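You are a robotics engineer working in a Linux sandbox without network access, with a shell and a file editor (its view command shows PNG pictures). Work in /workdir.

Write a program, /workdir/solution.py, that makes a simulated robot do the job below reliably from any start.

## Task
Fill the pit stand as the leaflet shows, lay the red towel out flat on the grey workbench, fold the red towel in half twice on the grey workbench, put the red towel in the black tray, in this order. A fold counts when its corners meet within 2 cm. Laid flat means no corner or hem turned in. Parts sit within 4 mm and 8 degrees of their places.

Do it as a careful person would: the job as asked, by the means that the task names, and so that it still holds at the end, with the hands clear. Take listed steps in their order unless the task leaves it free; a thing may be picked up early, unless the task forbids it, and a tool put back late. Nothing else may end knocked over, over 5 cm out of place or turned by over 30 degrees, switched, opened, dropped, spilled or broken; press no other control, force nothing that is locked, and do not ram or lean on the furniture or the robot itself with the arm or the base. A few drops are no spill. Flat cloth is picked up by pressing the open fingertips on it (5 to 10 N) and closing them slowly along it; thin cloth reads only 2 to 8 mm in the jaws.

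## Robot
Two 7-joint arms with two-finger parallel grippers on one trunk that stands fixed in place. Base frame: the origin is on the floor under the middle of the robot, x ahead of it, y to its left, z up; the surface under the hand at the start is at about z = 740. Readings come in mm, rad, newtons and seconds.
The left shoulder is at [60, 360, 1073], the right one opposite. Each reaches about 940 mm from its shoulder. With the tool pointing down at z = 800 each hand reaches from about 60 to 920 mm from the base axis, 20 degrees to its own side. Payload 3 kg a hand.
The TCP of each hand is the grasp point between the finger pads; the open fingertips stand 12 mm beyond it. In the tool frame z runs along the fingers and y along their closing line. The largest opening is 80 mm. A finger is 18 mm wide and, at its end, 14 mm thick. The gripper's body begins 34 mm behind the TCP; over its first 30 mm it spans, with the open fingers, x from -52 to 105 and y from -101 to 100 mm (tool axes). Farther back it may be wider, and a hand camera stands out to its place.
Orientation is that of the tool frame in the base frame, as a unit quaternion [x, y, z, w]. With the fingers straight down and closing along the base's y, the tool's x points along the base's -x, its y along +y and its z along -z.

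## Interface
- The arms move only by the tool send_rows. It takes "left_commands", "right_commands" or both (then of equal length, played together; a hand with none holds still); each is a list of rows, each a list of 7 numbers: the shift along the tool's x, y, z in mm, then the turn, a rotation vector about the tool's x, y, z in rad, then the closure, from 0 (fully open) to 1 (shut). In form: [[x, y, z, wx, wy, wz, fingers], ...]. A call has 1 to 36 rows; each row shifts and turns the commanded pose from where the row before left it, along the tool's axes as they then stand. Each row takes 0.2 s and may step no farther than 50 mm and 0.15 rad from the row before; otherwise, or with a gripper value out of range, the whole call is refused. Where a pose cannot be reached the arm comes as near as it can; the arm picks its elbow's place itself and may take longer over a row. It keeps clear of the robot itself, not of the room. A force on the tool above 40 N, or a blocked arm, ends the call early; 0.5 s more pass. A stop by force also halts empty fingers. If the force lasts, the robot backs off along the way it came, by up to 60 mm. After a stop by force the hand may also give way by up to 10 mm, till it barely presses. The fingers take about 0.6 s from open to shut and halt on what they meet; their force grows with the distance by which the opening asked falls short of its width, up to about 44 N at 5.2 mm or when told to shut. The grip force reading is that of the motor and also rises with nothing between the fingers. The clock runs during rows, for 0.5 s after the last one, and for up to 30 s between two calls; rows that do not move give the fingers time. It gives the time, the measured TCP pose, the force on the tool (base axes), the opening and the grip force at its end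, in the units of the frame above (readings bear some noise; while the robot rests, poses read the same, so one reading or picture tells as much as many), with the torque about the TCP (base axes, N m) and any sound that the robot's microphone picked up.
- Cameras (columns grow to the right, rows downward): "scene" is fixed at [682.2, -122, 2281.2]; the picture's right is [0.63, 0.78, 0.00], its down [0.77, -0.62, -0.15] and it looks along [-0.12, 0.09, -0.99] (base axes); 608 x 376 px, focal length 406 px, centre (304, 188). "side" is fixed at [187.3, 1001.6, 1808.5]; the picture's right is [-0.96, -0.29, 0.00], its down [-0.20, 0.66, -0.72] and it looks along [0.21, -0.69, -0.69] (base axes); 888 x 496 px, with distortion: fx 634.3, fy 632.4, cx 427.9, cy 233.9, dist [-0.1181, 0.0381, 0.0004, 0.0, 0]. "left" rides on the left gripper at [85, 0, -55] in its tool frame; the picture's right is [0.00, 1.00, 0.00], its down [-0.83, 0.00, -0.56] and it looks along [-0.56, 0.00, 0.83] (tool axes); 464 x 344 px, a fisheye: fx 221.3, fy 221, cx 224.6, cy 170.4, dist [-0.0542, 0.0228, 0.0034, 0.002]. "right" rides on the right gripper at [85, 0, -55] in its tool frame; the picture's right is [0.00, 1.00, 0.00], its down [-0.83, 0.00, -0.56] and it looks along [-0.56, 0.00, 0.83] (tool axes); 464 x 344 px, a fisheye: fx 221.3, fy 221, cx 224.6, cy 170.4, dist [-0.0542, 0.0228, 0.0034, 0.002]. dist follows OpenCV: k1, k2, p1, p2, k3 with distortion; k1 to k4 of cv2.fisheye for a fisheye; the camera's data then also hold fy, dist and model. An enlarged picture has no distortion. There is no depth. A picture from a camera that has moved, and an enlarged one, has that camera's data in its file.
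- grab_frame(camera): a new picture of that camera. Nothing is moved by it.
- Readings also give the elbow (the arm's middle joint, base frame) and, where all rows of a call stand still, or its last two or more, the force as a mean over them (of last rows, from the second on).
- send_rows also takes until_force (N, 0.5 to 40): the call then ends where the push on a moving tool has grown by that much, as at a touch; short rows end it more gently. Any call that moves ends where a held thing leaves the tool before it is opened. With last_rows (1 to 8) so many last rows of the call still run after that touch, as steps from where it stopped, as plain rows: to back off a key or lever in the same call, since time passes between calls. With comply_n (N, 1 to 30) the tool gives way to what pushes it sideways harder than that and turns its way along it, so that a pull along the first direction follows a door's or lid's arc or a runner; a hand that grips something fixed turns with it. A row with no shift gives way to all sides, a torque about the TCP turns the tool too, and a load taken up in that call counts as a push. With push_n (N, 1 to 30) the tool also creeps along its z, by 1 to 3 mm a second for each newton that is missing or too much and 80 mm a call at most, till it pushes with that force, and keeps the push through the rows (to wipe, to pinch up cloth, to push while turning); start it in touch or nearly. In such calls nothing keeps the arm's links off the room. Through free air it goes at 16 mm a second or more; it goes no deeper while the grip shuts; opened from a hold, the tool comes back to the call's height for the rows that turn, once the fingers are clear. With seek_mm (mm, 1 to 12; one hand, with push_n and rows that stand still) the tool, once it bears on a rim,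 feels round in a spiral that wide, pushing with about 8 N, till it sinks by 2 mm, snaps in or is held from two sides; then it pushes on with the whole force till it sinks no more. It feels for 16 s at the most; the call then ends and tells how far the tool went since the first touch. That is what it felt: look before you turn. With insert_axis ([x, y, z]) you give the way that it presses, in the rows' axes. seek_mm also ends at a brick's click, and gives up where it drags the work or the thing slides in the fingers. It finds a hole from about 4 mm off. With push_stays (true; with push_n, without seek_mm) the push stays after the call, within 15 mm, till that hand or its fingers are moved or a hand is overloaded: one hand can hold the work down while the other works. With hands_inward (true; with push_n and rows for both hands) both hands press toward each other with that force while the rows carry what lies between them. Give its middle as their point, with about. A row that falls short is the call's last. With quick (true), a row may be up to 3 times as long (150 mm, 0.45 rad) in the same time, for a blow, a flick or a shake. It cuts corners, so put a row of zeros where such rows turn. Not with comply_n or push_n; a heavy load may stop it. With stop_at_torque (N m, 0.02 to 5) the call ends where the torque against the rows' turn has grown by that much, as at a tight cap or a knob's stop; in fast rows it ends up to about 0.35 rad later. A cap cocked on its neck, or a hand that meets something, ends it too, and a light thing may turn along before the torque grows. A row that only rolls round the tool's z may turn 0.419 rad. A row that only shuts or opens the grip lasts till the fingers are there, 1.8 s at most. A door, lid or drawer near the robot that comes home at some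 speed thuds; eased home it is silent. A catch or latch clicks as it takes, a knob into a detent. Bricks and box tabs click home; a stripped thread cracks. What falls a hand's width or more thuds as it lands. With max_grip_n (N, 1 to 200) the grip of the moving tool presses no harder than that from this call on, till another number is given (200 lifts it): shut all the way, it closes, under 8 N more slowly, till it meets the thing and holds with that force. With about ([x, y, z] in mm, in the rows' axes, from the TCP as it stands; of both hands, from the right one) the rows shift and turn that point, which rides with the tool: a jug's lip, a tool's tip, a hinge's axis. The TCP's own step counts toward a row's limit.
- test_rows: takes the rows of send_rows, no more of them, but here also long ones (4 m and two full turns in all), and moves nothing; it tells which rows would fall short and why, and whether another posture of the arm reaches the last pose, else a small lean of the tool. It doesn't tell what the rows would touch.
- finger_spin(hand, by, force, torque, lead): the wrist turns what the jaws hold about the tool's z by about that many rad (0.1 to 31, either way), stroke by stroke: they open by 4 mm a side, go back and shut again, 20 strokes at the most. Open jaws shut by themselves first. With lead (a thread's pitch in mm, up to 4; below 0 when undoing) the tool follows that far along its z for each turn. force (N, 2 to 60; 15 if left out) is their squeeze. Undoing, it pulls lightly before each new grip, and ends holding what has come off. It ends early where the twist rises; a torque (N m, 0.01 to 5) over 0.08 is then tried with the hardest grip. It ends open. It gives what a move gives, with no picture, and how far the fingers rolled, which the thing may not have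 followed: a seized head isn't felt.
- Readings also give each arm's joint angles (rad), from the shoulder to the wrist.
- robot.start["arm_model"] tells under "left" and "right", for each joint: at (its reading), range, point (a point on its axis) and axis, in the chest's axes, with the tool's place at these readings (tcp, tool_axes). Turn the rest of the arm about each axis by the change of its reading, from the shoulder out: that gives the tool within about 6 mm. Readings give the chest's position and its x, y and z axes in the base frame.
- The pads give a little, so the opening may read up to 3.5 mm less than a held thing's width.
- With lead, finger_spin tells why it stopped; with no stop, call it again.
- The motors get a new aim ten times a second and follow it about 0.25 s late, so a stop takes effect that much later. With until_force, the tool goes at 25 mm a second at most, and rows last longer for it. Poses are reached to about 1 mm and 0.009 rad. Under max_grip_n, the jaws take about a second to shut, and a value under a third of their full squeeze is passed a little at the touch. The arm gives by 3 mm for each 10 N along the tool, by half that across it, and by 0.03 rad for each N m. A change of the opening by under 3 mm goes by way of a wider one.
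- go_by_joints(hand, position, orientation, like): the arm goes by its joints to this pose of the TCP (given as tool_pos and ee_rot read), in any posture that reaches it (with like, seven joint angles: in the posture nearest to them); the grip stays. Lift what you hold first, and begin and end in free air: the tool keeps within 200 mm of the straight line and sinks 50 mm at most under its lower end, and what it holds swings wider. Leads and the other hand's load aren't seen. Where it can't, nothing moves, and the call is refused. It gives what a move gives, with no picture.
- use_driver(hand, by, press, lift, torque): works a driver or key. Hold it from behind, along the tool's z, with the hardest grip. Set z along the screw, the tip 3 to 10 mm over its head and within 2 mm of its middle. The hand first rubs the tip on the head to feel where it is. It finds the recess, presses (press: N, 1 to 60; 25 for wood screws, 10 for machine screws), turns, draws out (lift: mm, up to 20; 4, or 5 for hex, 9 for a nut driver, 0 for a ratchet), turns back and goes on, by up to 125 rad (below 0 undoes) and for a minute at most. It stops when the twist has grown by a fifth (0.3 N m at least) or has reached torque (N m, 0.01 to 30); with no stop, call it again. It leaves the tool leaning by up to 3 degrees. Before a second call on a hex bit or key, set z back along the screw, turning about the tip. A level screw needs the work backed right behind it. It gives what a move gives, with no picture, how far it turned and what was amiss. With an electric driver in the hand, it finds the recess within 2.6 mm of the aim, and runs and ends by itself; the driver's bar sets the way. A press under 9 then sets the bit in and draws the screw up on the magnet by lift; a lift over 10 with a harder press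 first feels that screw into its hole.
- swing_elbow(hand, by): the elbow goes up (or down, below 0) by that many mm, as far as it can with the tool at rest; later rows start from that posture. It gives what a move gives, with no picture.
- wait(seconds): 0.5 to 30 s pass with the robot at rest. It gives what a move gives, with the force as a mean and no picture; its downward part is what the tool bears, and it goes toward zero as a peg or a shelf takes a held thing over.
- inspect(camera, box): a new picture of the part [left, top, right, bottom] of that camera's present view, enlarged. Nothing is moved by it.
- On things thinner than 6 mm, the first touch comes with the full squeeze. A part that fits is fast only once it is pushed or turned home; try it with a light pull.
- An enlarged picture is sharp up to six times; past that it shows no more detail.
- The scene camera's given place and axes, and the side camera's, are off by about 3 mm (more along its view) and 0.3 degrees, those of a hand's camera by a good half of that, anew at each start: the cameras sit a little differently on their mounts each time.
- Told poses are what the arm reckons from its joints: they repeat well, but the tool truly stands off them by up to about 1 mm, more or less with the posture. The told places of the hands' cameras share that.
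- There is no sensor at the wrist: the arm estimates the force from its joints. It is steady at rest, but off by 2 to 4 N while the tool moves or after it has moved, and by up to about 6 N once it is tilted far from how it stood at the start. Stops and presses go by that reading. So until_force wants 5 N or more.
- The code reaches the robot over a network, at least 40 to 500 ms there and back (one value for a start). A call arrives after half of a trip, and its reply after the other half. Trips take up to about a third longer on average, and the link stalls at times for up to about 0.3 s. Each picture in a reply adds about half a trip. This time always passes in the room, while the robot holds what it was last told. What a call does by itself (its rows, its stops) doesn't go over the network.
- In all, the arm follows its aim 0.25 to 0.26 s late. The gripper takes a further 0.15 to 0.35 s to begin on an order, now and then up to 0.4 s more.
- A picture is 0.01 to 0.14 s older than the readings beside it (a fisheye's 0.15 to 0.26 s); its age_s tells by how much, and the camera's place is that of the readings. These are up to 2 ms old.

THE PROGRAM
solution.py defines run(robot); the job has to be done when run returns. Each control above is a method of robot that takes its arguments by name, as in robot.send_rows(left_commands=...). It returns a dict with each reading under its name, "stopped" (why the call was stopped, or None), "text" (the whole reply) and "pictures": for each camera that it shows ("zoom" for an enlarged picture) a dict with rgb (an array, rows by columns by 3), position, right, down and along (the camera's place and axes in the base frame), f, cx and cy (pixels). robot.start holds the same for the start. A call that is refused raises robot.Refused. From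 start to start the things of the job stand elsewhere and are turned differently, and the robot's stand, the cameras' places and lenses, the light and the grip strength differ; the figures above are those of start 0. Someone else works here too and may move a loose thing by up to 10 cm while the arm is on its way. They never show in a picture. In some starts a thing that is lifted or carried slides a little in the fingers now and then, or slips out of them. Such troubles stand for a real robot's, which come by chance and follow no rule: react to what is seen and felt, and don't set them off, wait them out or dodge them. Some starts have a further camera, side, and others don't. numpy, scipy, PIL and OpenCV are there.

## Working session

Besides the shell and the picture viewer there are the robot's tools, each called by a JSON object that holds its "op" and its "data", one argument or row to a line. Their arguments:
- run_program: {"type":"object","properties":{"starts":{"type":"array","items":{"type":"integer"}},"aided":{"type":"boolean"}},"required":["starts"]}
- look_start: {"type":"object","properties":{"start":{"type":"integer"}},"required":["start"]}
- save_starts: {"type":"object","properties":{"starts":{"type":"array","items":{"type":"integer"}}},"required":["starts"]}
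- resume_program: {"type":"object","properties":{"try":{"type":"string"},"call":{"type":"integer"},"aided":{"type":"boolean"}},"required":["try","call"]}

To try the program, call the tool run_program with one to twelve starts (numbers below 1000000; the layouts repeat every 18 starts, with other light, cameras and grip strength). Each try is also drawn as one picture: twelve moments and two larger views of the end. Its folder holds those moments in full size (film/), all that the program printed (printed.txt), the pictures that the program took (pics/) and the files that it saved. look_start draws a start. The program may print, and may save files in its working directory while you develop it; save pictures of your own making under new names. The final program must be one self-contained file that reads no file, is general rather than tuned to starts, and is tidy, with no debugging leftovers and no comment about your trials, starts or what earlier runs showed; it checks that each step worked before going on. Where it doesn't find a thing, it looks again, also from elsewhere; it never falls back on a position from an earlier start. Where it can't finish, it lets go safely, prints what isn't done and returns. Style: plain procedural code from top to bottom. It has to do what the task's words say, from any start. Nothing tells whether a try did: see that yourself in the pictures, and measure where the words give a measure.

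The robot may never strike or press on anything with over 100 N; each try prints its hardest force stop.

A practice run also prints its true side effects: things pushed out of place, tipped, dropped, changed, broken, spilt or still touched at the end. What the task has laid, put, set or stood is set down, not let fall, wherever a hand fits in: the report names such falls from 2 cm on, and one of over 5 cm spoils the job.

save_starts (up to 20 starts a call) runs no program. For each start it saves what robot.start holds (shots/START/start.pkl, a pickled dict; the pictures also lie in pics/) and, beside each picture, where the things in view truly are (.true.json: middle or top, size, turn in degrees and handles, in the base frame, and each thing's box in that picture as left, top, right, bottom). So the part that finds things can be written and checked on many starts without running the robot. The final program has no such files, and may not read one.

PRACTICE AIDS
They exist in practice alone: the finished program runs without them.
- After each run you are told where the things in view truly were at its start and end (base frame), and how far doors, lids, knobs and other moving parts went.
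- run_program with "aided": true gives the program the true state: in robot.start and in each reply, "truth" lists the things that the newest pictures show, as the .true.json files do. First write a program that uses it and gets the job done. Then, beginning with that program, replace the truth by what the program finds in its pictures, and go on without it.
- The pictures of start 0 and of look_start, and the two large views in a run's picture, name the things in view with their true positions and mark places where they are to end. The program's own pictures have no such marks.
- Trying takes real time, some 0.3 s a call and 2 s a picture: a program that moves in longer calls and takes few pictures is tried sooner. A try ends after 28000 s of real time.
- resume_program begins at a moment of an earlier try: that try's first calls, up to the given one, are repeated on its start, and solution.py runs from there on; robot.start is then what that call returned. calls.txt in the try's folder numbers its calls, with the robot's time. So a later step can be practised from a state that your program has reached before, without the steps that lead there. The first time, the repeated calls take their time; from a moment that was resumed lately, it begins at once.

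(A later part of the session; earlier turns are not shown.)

```bash
cd /workdir && ls && wc -l src/*.py && cat src/f_cloth.py
```

```text
__pycache__
mk
pics
runs
shots
solution.py
src
start0
tmp
   493 src/a_core.py
    91 src/b_cam.py
   245 src/c_fit.py
   250 src/d_scene.py
    46 src/dev.py
   524 src/e_stand.py
   131 src/f_cloth.py
   393 src/g_towel.py
    19 src/shim.py
   106 src/x0.py
     6 src/x1.py
    16 src/x2.py
    22 src/x3.py
  2342 total
# ---------------------------------------------------------------- seeing the towel

TOWEL_SIZE = np.array([294.0, 312.0])
LAYER = 5.5
CLOTH_Z = BENCH_Z + 5.0


def square_about(middle, reach, z):
    """The points, a mm apart, of a level square: by rows along x, by columns along y."""
    return at_height(middle, z) + np.moveaxis(np.mgrid[-reach:reach + 1, -reach:reach + 1, :1][..., 0], 0, -1)


def footprint(view, middle, reach, layers):
    """How surely the towel, so many layers thick, covers each point of a square."""
    red = coloured(cv2.GaussianBlur(balanced(view), (0, 0), 0.8), 'towel')
    return np.min([sample(red, project(view, square_about(middle, reach, BENCH_Z + z))) for z in (2, LAYER * layers)], 0)


def towel_rim(view, layers):
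    """The outline of the largest red patch, anticlockwise with a point each mm; None unless all of it is seen."""
    middle, reach = place_of(S['poses']['bench']) - (0, 170, 0), 470
    mask = ndimage.binary_opening(footprint(view, middle, reach, layers) > 0.5)
    contours, _ = cv2.findContours(mask.astype(np.uint8), cv2.RETR_EXTERNAL, cv2.CHAIN_APPROX_NONE)
    if max(map(cv2.contourArea, contours), default=0) < 6000:
        return None
    rim = square_about(middle, reach, CLOTH_Z)[tuple(max(contours, key=cv2.contourArea)[:, 0].T[::-1])]
    pixels = project(view, rim)
    if not in_picture(view, pixels).all() or not sample(ndimage.minimum_filter(view['rgb'].max(2), 9), pixels).all():
        return None
    rim = ndimage.gaussian_filter1d(rim, 1.0, axis=0, mode='wrap')
    run = np.cumsum(length(rim - np.roll(rim, 1, 0)))
    return np.column_stack([np.interp(np.arange(run[-1]), run, c, period=run[-1]) for c in rim.T])


def bend(rim, near, far):
    """By how much the outline turns left at each point, between its stretches so far before and behind it."""
    before, behind = np.roll(rim, near, 0) - np.roll(rim, far, 0), np.roll(rim, -far, 0) - np.roll(rim, -near, 0)
    return np.degrees(np.arctan2(np.cross(before, behind)[:, 2], (before * behind).sum(1)))


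def corners_of(view, rim):
    """The outline's corners: place, directions of the two hems, and the doubt that it is a true corner lying flat."""
    turning, image = bend(rim, 0, 12), cv2.GaussianBlur(balanced(view), (0, 0), 1.5)
    corners = []
    for i in np.flatnonzero((turning == ndimage.maximum_filter1d(turning, 31, mode='wrap')) & (turning > 35)):
        around = np.roll(rim, -i, 0)
        hems = unit([around[28] - around[4], around[-28] - around[-4]])
        patch = sample(image, project(view, rim[i] + np.array(list(itertools.product(range(5, 32, 4), repeat=2))) @ hems))
        doubt = (abs(bend(rim, 3, 14)[i] - 90) / 20 + abs(bend(rim, 14, 36)[i] - 90) / 25
                 + max(70 - bend(rim, 0, 6)[i], 0) / 12 + 20 * (patch[:, 1] / (patch[:, 0] + 0.01)).std())
        doubt = min([doubt] + [before for place, before in S['corners laid'] if length(place - rim[i]) < 45])
        corners.append({'place': rim[i], 'hems': hems, 'doubt': doubt})
    return corners


def towel_in(view, layers):
    """The towel as the view shows it, with its outline, its corners and the rectangle round it; or None."""
    rim = towel_rim(view, layers)
    if rim is None:
        return None
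    centre, size, angle = cv2.minAreaRect(rim[:, :2].astype(np.float32))
    quarters = round(angle / 90)
    return {'view': view, 'layers': layers, 'rim': rim, 'corners': corners_of(view, rim), 'size': np.roll(size, quarters),
            'pose': shift(at_height(centre, CLOTH_Z)) @ turn(UP, angle - 90 * quarters)}


def look_down_on_tray():
    tray = S['poses']['tray']
    go_to_one_of('right', [{'poses': [pointing_down(at_height(place_of(tray), BENCH_Z + 250) - 60 * way(camera), camera, -25)],
                            'cost': 0} for camera in range(0, 360, 30)])
    return look('right', carry(tray, box_corners(0, (270, 270, 0))))


def clear_views():
    """Views of the towel's and the tray's part of the bench, one after the other, with the arms out of the way."""
    for hand in HANDS:
        rise(hand)
    park('left')
    if S['in tray']:
        yield look_down_on_tray()
    park('right', off_the_bench=True)
    middle = place_of(S['poses']['bench'])[:2].astype(int)
    yield from charts(area=(middle - (450, 640), middle + (380, 300)))


def see_towel(layers):
    for view in clear_views():
        towel = towel_in(view, layers)
        if towel:
            return towel
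    raise Trouble('the towel is not seen')


def rectangle(pose, size):
    """The corners of a rectangle: near left, near right, far right, far left."""
    return carry(pose, np.array([(-1, 1, 0), (-1, -1, 0), (1, -1, 0), (1, 1, 0)]) * (*size, 0) / 2)


def quadrangle(towel):
    """The outline's points that lie farthest toward each corner of its rectangle."""
    outward = rectangle(towel['pose'], (1, 1)) - place_of(towel['pose'])
    return towel['rim'][np.argmax(towel['rim'] @ outward.T, 0)]


def shortfall(towel):
    """How far the outline stays, at most, inside its rectangle."""
    return (towel['size'] / 2 - np.abs(carry(inverse(towel['pose']), towel['rim'])[:, :2])).min(1).max()


def lies_flat(towel):
    return towel['size'].sum() > TOWEL_SIZE.sum() + 4 - S['spreads'] / 2 and shortfall(towel) < 12


def lies_folded(towel, size):
    """Tells whether the towel is a neat rectangle of this size."""
    log('size', towel['size'] - size, 'short %.0f' % shortfall(towel))
    return np.abs(towel['size'] - size).max() < 30 and shortfall(towel) < 25


def corner_shift(hand, towel, corner, expected):
    """How far off its place in the towel's view the hand's camera sees a corner of the towel."""
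    view = look(hand, carry(shift(corner + expected), ring(min(pose_of(hand)[2, 3] - BENCH_Z + 15, 75), 0)))
    known = footprint(towel['view'], corner, 26, towel['layers'])
    misfit = cv2.matchTemplate(footprint(view, corner + expected, 54, towel['layers']), known, cv2.TM_SQDIFF) / known.size
    offset = np.array([*np.unravel_index(misfit.argmin(), misfit.shape), 28]) - 28
    log('corner', hand, offset, 'misfit %.3f' % misfit.min())
    if misfit.min() > 0.1 + 0.03 * S['troubles'] or length(offset) > 26:
        raise Trouble('the towel is no longer where it was')
    return expected + offset
```

```bash
cd /workdir && cat src/g_towel.py
```

```text
# ---------------------------------------------------------------- handling the towel

INSET = 16.0
PINCH_HOVER = 110.0
GENTLE_GRIP = 15.0
# By the layers that are pinched at a hem (0: only the topmost, away from the hem): the opening, the hand's slant,
# and the length of cloth that the fingers gather.
PINCH_OPENING = {0: 28.0, 1: 44.0, 2: 44.0, 4: 60.0}
SLANT = {0: 0.0, 1: 4.5, 2: 9.0, 4: 13.5}
GATHERED = {1: 33.0, 2: 42.0}


def strokes(path, outward, layers, every=1, **notes):
    """The ways for a hand to pinch so many layers at a hem and take its fingertips along a path.

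    One finger comes down beside the hem, on its outward side; the hand slants so that this finger reaches the bench.
    The planner gets the pose over the path's beginning, and every so many of its poses.
    """
    options, outward = [], np.broadcast_to(outward, np.shape(path))
    slant = shift(path[0]) @ turn(np.cross(UP, outward[0]), SLANT[layers]) @ shift(-path[0])
    for side, lean in itertools.product((-90, 90), (0, -8, 8, -16, 16, -24, 22)):
        course = [pointing_down(place, heading(out) + side, lean) @ shift(0, 0, -12) for place, out in zip(path, outward)]
        course[0] = slant @ course[0]
        options.append(dict(notes, opening=PINCH_OPENING[layers], course=np.array(course), cost=abs(lean) / 8, lean=(side, lean),
                            poses=[raised(course[0], PINCH_HOVER), *course[::every]]))
    return options


def plan_strokes(options, ignore=()):
    """The best way for each of the hands to make one of its strokes; None if there is none."""
    opening = next(iter(options.values()))[0]['opening']
    if len(options) == 2:
        best = best_pair(options, opening, ignore)
        return best and {hand: best[hand] for hand in HANDS}
    (hand, choices), = options.items()
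    ways = ways_to_do(hand, choices, opening, ignore, S['parked'][OTHER[hand]])
    return {hand: ways[0]} if ways else None


def plan_for_either_hand(options):
    plans = [(plan[hand]['cost'], plan) for hand in HANDS for plan in [plan_strokes({hand: options})] if plan]
    return min(plans, key=lambda entry: entry[0], default=(0, None))[1]


def go_by_corner(hand, stroke, towel, corner, drawn=0):
    """Shifts the stroke to where the hand sees the corner, which may have been drawn along."""
    before = stroke.get('shifted', np.zeros(3))
    stroke['shifted'] = corner_shift(hand, towel, corner, before + drawn)
    stroke['course'] = shift(stroke['shifted'] - before) @ stroke['course']


def pinch(plan, towel, above=10.0):
    """Pinches the towel where the planned strokes begin; the fingertips feel their way down from so far above."""
    for hand in reversed(plan):
        travel(hand, plan[hand]['joints'][0])
    move({hand: [stroke['opening']] for hand, stroke in plan.items()})
    for hand, stroke in plan.items():
        go_by_corner(hand, stroke, towel, stroke['corner'])
    tools = {hand: stroke['course'][0] @ shift(0, 0, -above) for hand, stroke in plan.items()}
    move({hand: [raised(tool, 20), tool] for hand, tool in tools.items()}, pace=20.0)
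    for hand, stroke in plan.items():
        corner_shift(hand, towel, stroke['corner'], stroke['shifted'])
    S['strokes'] = {hand: stroke['course'][:1] for hand, stroke in plan.items()}
    for force in (7.0, 9.0, 10.0):
        move({hand: int(3 + 0.4 * above) * [plan[hand]['opening']] + 6 * [0.0] for hand in tools},
             push_n=force, max_grip_n=GENTLE_GRIP)
        log('pinched', [(h, plan[h]['lean'], pose_of(h)[2, 3], width_of(h)) for h in tools])
        tools = {hand: tool for hand, tool in tools.items() if width_of(hand) < 1.0}
        if not tools:
            return
        move({hand: [plan[hand]['opening'], pose_of(hand) @ shift(0, 0, -6), plan[hand]['opening']] for hand in tools})
    raise Trouble('the fingers do not catch the towel')


def follow(plan, *stretch, pace=25.0):
    """Takes the pinched towel along a stretch of the planned strokes; tells whether it is still in the fingers."""
    S['strokes'] = {hand: stroke['course'] for hand, stroke in plan.items()}
    move({hand: stroke['course'][slice(*stretch)] for hand, stroke in plan.items()}, pace=pace)
    return min(map(width_of, plan)) > 1.0


def release(plan, sense=1):
    """Opens the fingers gently, tips the gathered hem over and rises."""
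    move({hand: [width_of(hand) + wider for wider in (6, 13, 20)] for hand in plan})
    S['strokes'] = {}
    move({hand: [shift(sense * on * stroke['onward'] + up * UP) @ pose_of(hand) for on, up in ((0, 6), (22, 12), (22, 80))]
          for hand, stroke in plan.items()}, pace=15.0)


def set_towel_down():
    """Takes what the fingers hold of the towel to the end of their strokes, and lets go of it there."""
    if S['strokes']:
        passed = max(length(place_of(course - pose_of(hand))).argmin() for hand, course in S['strokes'].items())
        move({hand: course[passed:] for hand, course in S['strokes'].items()}, pace=20.0, may_stop=True)
        move({hand: [20.0, 32.0] for hand in S['strokes']}, may_stop=True)
        S['strokes'] = {}
    for hand in HANDS:
        rise(hand)


# ---------------------------------------------------------------- folding

def arc(begin, end):
    """The way of a hem that is folded over."""
    part = np.linspace(0, 1, 13)[:, None]
    return (begin + (end - begin) * (1 - np.cos(np.pi * part)) / 2
            + 0.38 * length(end - begin) * np.sin(np.pi * part) * UP)


def plan_fold(corners, layers):
    """The strokes that fold one layer from right to left, or two layers away from the robot; None if there are none.

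    The first fold is shifted ahead a little, since its upper layer gains length on the inside of the second.
    """
    corners, ahead = (np.roll(corners, -1, 0), 4 * unit(corners[3] - corners[0])) if layers == 1 else (corners, 0)
    options = {}
    for hand, (corner, goal, beside, across) in (('left', corners[[0, 3, 1, 2]]), ('right', corners[[1, 2, 0, 3]])):
        onward = unit(goal - corner)
        path = arc(corner + INSET * (onward + unit(beside - corner)),
                   goal + ahead - GATHERED[layers] * onward + INSET * unit(across - goal) + (2 * LAYER * layers - 1) * UP)
        options[hand] = strokes(path, -onward, layers, 6, onward=onward, corner=corner, goal=goal)
    return plan_strokes(options)


def fold(towel):
    """Folds the towel in half; on the way the hands look where the corners have to go."""
    plan = plan_fold(quadrangle(towel), towel['layers'])
    if not plan:
        S['sheet'] = None
        return lay_flat(towel)
    pinch(plan, towel)
    peek('pinched')
    if not follow(plan, 1, 5):
        follow(plan, 3, None, -1)
        return release(plan, -1)
    peek('early', 'left')
    follow(plan, 5, 10)
    S['folds'] += 1
    S['corners laid'] = [(stroke['goal'], 0.0) for stroke in plan.values()]
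    for hand, stroke in plan.items():
        go_by_corner(hand, stroke, towel, stroke['goal'], -10 * stroke['onward'])
    peek('mid')
    follow(plan, 10, None, pace=15.0)
    peek('end')
    return release(plan)


# ---------------------------------------------------------------- making room

def sheet_edge(sheet):
    corners = rectangle(sheet, TOWEL_SIZE)
    return np.linspace(corners, np.roll(corners, 1, 0), 12).reshape(-1, 3)


def tray_aside(edges, clearance):
    """How far to the right the tray has to go to clear each of the edges; infinite if the bench ends before."""
    tray = S['poses']['tray']
    most = carry(inverse(S['poses']['bench']), solid_of('tray', tray))[:, 1].min() + BENCH_SIZE[1] / 2 - 10
    asides = np.arange(0, max(most, 1), 10)
    local = (edges + asides[:, None, None, None] * (0, 1, 0) - place_of(tray)) @ tray[:3, :3]
    enough = length(np.maximum(np.abs(local[..., :2]) - TRAY_SIZE / 2, 0)).min(-1) > clearance
    return np.where(enough.any(0), asides[enough.argmax(0)], np.inf)


def can_fold_on(sheet, aside):
    """Tells whether both folds can be made, whichever way round the towel comes to lie."""
    tray = S['poses']['tray']
    note('tray', 'tray', shift(0, -aside, 0) @ tray)
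    able = (plan_fold(rectangle(sheet @ shift(8, 88, 0), (324, 147)), 2)
            and plan_fold(rectangle(sheet @ shift(8, 0, 0), (324, 324)), 1))
    note('tray', 'tray', tray)
    return bool(able)


def choose_sheet():
    """Where the towel is to be laid flat."""
    middle = place_of(S['poses']['bench'])
    sheets = np.array([shift(at_height(middle + (x, y, 0), CLOTH_Z)) @ turn(UP, angle)
                       for x in range(-250, -90, 15) for y in range(-280, -60, 10) for angle in range(-24, 9, 8)])
    edges = np.array([sheet_edge(sheet) for sheet in sheets])
    aside = tray_aside(edges, 44)
    balls = np.vstack([carry(pointing_down((x, 146, 12), 90, 16), HAND_BALLS[:, :3]) for x in (-135, 130)])
    balls = np.array([carry(sheet, balls) for sheet in sheets])
    hand_room = np.min([(distance_to(name, balls) - np.tile(HAND_BALLS[:, 3], 2)).min(1)
                        for name in S['obstacles'] if name != 'tray'], 0)
    room = free_room(edges, ['tray']).min(1)
    cost = (length((place_of(sheets) - (530, -90, CLOTH_Z)) / 70) ** 2 + [abs(heading(sheet[:3, 0]) + 5) / 8 for sheet in sheets]
            + 3 * gap_cost(room - 6) + 3 * gap_cost(hand_room) + 2 * (aside > 0) + aside / 60 + 50 * (room < 6))
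    for _ in range(24):
        best = cost.argmin()
        log('sheet', place_of(sheets[best]) - middle, round(heading(sheets[best][:3, 0])), 'aside', aside[best], 'room %.0f hand %.0f cost %.1f' % (room[best], hand_room[best], cost[best]))
        if np.isfinite(cost[best]) and can_fold_on(sheets[best], aside[best]):
            return sheets[best]
        cost += 5 * (length(edges - edges[best]).max(1) < 25)
    raise Trouble('there is no room to lay the towel flat')


def find_tray(views):
    """Finds the tray anew in the first of the views that shows it; tells how far it is from where it was thought to be."""
    before = S['poses']['tray']
    for view in views:
        pose, share = refine(view, SHAPES['tray'], before, ON_THE_LEVEL, 5.0)
        log('tray share', view['camera'], share, place_of(pose - before))
        if share < 0.55:
            pose = find_large(view, 'tray') if 'along' not in view else None
        if pose is not None:
            note('tray', 'tray', pose)
            return place_of(pose - before)
    raise Trouble('the tray is not seen')


def look_at_tray(hand):
    return find_tray(itertools.chain([look(hand, solid_of('tray', S['poses']['tray']))], clear_views()))


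def slide_tray(by, towel):
    """Takes the tray by its rim, clear of the towel, and slides it; keeps how far it has been slid in all."""
    tray, options = S['poses']['tray'], []
    for quarter, half in enumerate(np.tile(TRAY_SIZE / 2, 2)):
        side = tray @ turn(UP, 90 * quarter)
        begin = carry(side, (half + 3.5, 0, 18))
        dislike = 3 * abs(side[:3, 1] @ unit(by)) + max(35 - length((towel['rim'] - begin)[:, :2]).min(), 0) / 2
        options += [dict(o, cost=o['cost'] + dislike, outward=side[:3, 0])
                    for o in strokes([begin, begin + by, begin + by + 80 * UP], side[:3, 0], 0)]
    plan = plan_strokes({'right': options}, ['tray'])
    if not plan:
        raise Trouble('the tray cannot be slid')
    travel('right', plan['right']['joints'][0])
    move({'right': [26.0]})
    offset = look_at_tray('right')
    if length(offset) > 12 or length(joints_of('right') - plan['right']['joints'][0]) > 0.3:
        return
    begin, end, clear = shift(offset) @ plan['right']['course']
    move({'right': [raised(begin, 20)]}, pace=20.0)
    if lower_to_touch('right', begin, 8.0) and pose_of('right')[2, 3] > begin[2, 3] + 6:
        raise Trouble('the hand met something at the rim of the tray')
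    inward = shift(-5 * plan['right']['outward'])
    for steps in ([8.0, 0.0, 0.0, 0.0], [inward @ end], [18.0], [inward @ clear]):
        move({'right': steps}, pace=15.0, may_stop=True, max_grip_n=200.0)
    note('tray', 'tray', shift(by) @ S['poses']['tray'])
    S['tray slid'] = S['tray slid'] + by
    S['tray slid'] = S['tray slid'] + look_at_tray('right')
    log('tray slid', S['tray slid'])


# ---------------------------------------------------------------- laying the towel flat

def corner_pinch(corner, toward, layers):
    """Where to pinch a corner, and the way out across the hem that runs most nearly in that direction."""
    hem, other = sorted(corner['hems'], key=lambda hem: -hem @ toward)
    inward = unit(other - (other @ hem) * hem)
    return corner['place'] + INSET * (1 if layers else 2) * (inward + hem * (1 + max(other @ hem, 0))), -inward


def drag_closer(towel, corner, layers):
    """Pulls the towel by a corner toward the near left of its place; False if no hand can."""
    by, options = carry(S['sheet'], (-40, 110, 0)) - corner['place'], []
    by = unit(by) * min(length(by), 260)
    for toward in corner['hems']:
        begin, outward = corner_pinch(corner, toward, layers)
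        options += strokes([begin, begin + 45 * UP, begin + 0.8 * by + 40 * UP, begin + by + 3 * UP],
                           outward, layers, onward=outward, corner=corner['place'])
    plan = length(by) > 50 and plan_for_either_hand(options)
    if plan:
        log('drag', list(plan), by)
        pinch(plan, towel, 10.0 if layers else 22.0)
        follow(plan, 1, None)
        release(plan)
        S['corners laid'] = [(corner['place'] + by, corner['doubt'] - 1)]
    return bool(plan)


def spread(towel, corners, layers):
    """Lifts the towel by two corners, lets it hang and draws it down onto the bench; False if the hands can't."""
    across = corners['left']['place'] - corners['right']['place']
    options, span, ahead = {}, length(across) - 2 * INSET, S['sheet'][:3, 0]
    for hand in HANDS:
        begin, outward = corner_pinch(corners[hand], -SIDE[hand] * across, layers)
        slack, taut = SIDE[hand] * min(span - 20, 230) / 2, SIDE[hand] * (TOWEL_SIZE[1] / 2 - INSET - 1.5)
        path = [begin, begin + 170 * UP, *carry(S['sheet'], [(195, slack, 330), (195, taut, 330), (188, taut, 312), (125, taut, 262),
                                                             (39, taut, 165), (-61, taut, 55), (-119, taut, 3)])]
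        options[hand] = strokes(path, 2 * [outward] + 7 * [np.sign(outward @ np.cross(across, UP)) * ahead], layers, 2,
                                onward=-ahead, corner=corners[hand]['place'])
    plan = plan_strokes(options)
    if not plan:
        return False
    log('spread', layers)
    pinch(plan, towel, 10.0 if layers else 22.0)
    S['spreads'] += 1
    follow(plan, 1, 3, pace=30.0)
    if move({hand: [plan[hand]['course'][3]] for hand in HANDS}, pace=5.0, may_stop=True, until_force=7.0):
        for hand, stroke in plan.items():
            short = place_of(pose_of(hand) - stroke['course'][3])
            stroke['course'] = shift(short + 2 * unit(short)) @ stroke['course']
    follow(plan, 4, None)
    log('pinched widths', width_of('left'), width_of('right'))
    release(plan)
    S['corners laid'] = [(place_of(plan[hand]['course'][-1]) - 25 * ahead, corners[hand]['doubt'] + 0.5) for hand in HANDS]
    return True


def lay_flat(towel):
    """One step toward a flat towel: makes room, pulls it within reach, or spreads it by two corners."""
    if S['sheet'] is None:
        S['sheet'] = choose_sheet()
    if tray_aside(sheet_edge(S['sheet'])[None], 32)[0]:
        aside = tray_aside(sheet_edge(S['sheet'])[None], 44)[0]
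        if np.isinf(aside):
            S['sheet'] = None
            raise Trouble('the tray is in the way')
        return slide_tray(np.array([0, -aside, 0.0]), towel)

    def doubt(pair):
        across = pair[0]['place'] - pair[1]['place']
        return (pair[0]['doubt'] + pair[1]['doubt'] + max(length(across) - 335, 150 - length(across), 0) / 10
                + abs(wrap(heading(across) - 90)) / 90 + S['spreads'] * S['chance'].random())

    stacked = shortfall(towel) < 40 and towel['size'].prod() < 0.7 * TOWEL_SIZE.prod()
    layers = 0 if S['spreads'] and stacked else 1
    S['folds'] = None
    pairs = sorted(((doubt(pair), *pair) for pair in itertools.permutations(towel['corners'], 2)
                    if pair[0]['place'][1] > pair[1]['place'][1] - 100), key=lambda entry: entry[0])
    log('pairs', [(round(d, 1), l['place'][:2].astype(int), r['place'][:2].astype(int)) for d, l, r in pairs[:3]])
    while pairs:
        likely = [entry for entry in pairs if entry[0] < pairs[0][0] + 1.5]
        pairs = pairs[len(likely):]
        if (any(spread(towel, {'left': left, 'right': right}, layers) for _, left, right in likely)
                or any(drag_closer(towel, corner, layers) for corner in likely[0][1:])):
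            S['in tray'] = False
            return None
    raise Trouble('no hand can get at a corner of the towel')


# ---------------------------------------------------------------- putting the towel away

def put_in_tray(towel):
    """Draws the folded towel by its closed corner over a corner of the tray.

    Its open corners trail on the bench and over the rim, which keeps them together.
    """
    tray = max((raised_to(S['poses']['tray'], BENCH_Z) @ turn(UP, 45 + 90 * quarter) for quarter in range(4)),
               key=lambda pose: pose[:3, 0] @ way(-135))
    onward = tray[:3, 0]
    apex = towel['rim'][np.argmax(towel['rim'] @ onward)]
    outward = unit(apex - towel['rim'].mean(0))
    begin = apex - 22 * outward + 6 * UP
    stations = [(x, 0, z) for x, z in ((-175, 55), (-110, 62), (0, 50)) if x > carry(inverse(tray), begin)[0] + 20]
    path = [begin, begin + 28 * UP, *carry(tray, stations + [(70, 0, 38), (80, 0, 24)])]
    plan = plan_for_either_hand(strokes(path, 2 * [outward] + (len(path) - 2) * [onward], 4, onward=onward, corner=apex))
    if not plan:
        return lay_flat(towel)
    hand, = plan
    pinch(plan, towel, 16.0)
    peek('held', hand)
    follow(plan, 1, 3, pace=12.0)
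    view = look(hand, solid_of('tray', S['poses']['tray'])); tw('at rim')
    log('tray share at rim', refine(view, SHAPES['tray'], S['poses']['tray'], ON_THE_LEVEL, 5.0, screens=fingers_of(hand))[1])
    S['in tray'] = True
    follow(plan, 3, None, pace=12.0)
    return release(plan)


def is_in_tray(towel):
    return (np.abs(carry(inverse(S['poses']['tray']), towel['rim'])[:, :2]) < TRAY_SIZE / 2).all()


def tend_towel():
    """Looks how far the towel has got and takes the next step; tells whether all is done."""
    towel = see_towel(2 ** (S['folds'] or 0))
    tw('seen'); log('size', towel['size'], 'short %.0f' % shortfall(towel))
    if lies_flat(towel):
        S.update({'folds': 0, 'spreads': 1, 'flat size': towel['size']})
        fold(dict(towel, layers=1))
    elif S['folds'] and lies_folded(towel, S['flat size'] / (1, 2)):
        S['folds'] = 1
        fold(dict(towel, layers=2))
    elif S['folds'] != 2 or not lies_folded(towel, S['flat size'] / 2):
        lay_flat(towel)
    elif not is_in_tray(towel):
        put_in_tray(towel)
    elif length(S['tray slid']) > 20:
        slide_tray(-S['tray slid'], towel)
    else:
        return True
    return False


def begin_with_towel():
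    forget('towel')
    S.update({'folds': None, 'spreads': 0, 'sheet': None, 'corners laid': [], 'strokes': {},
              'tray slid': np.zeros(3), 'in tray': False})
```

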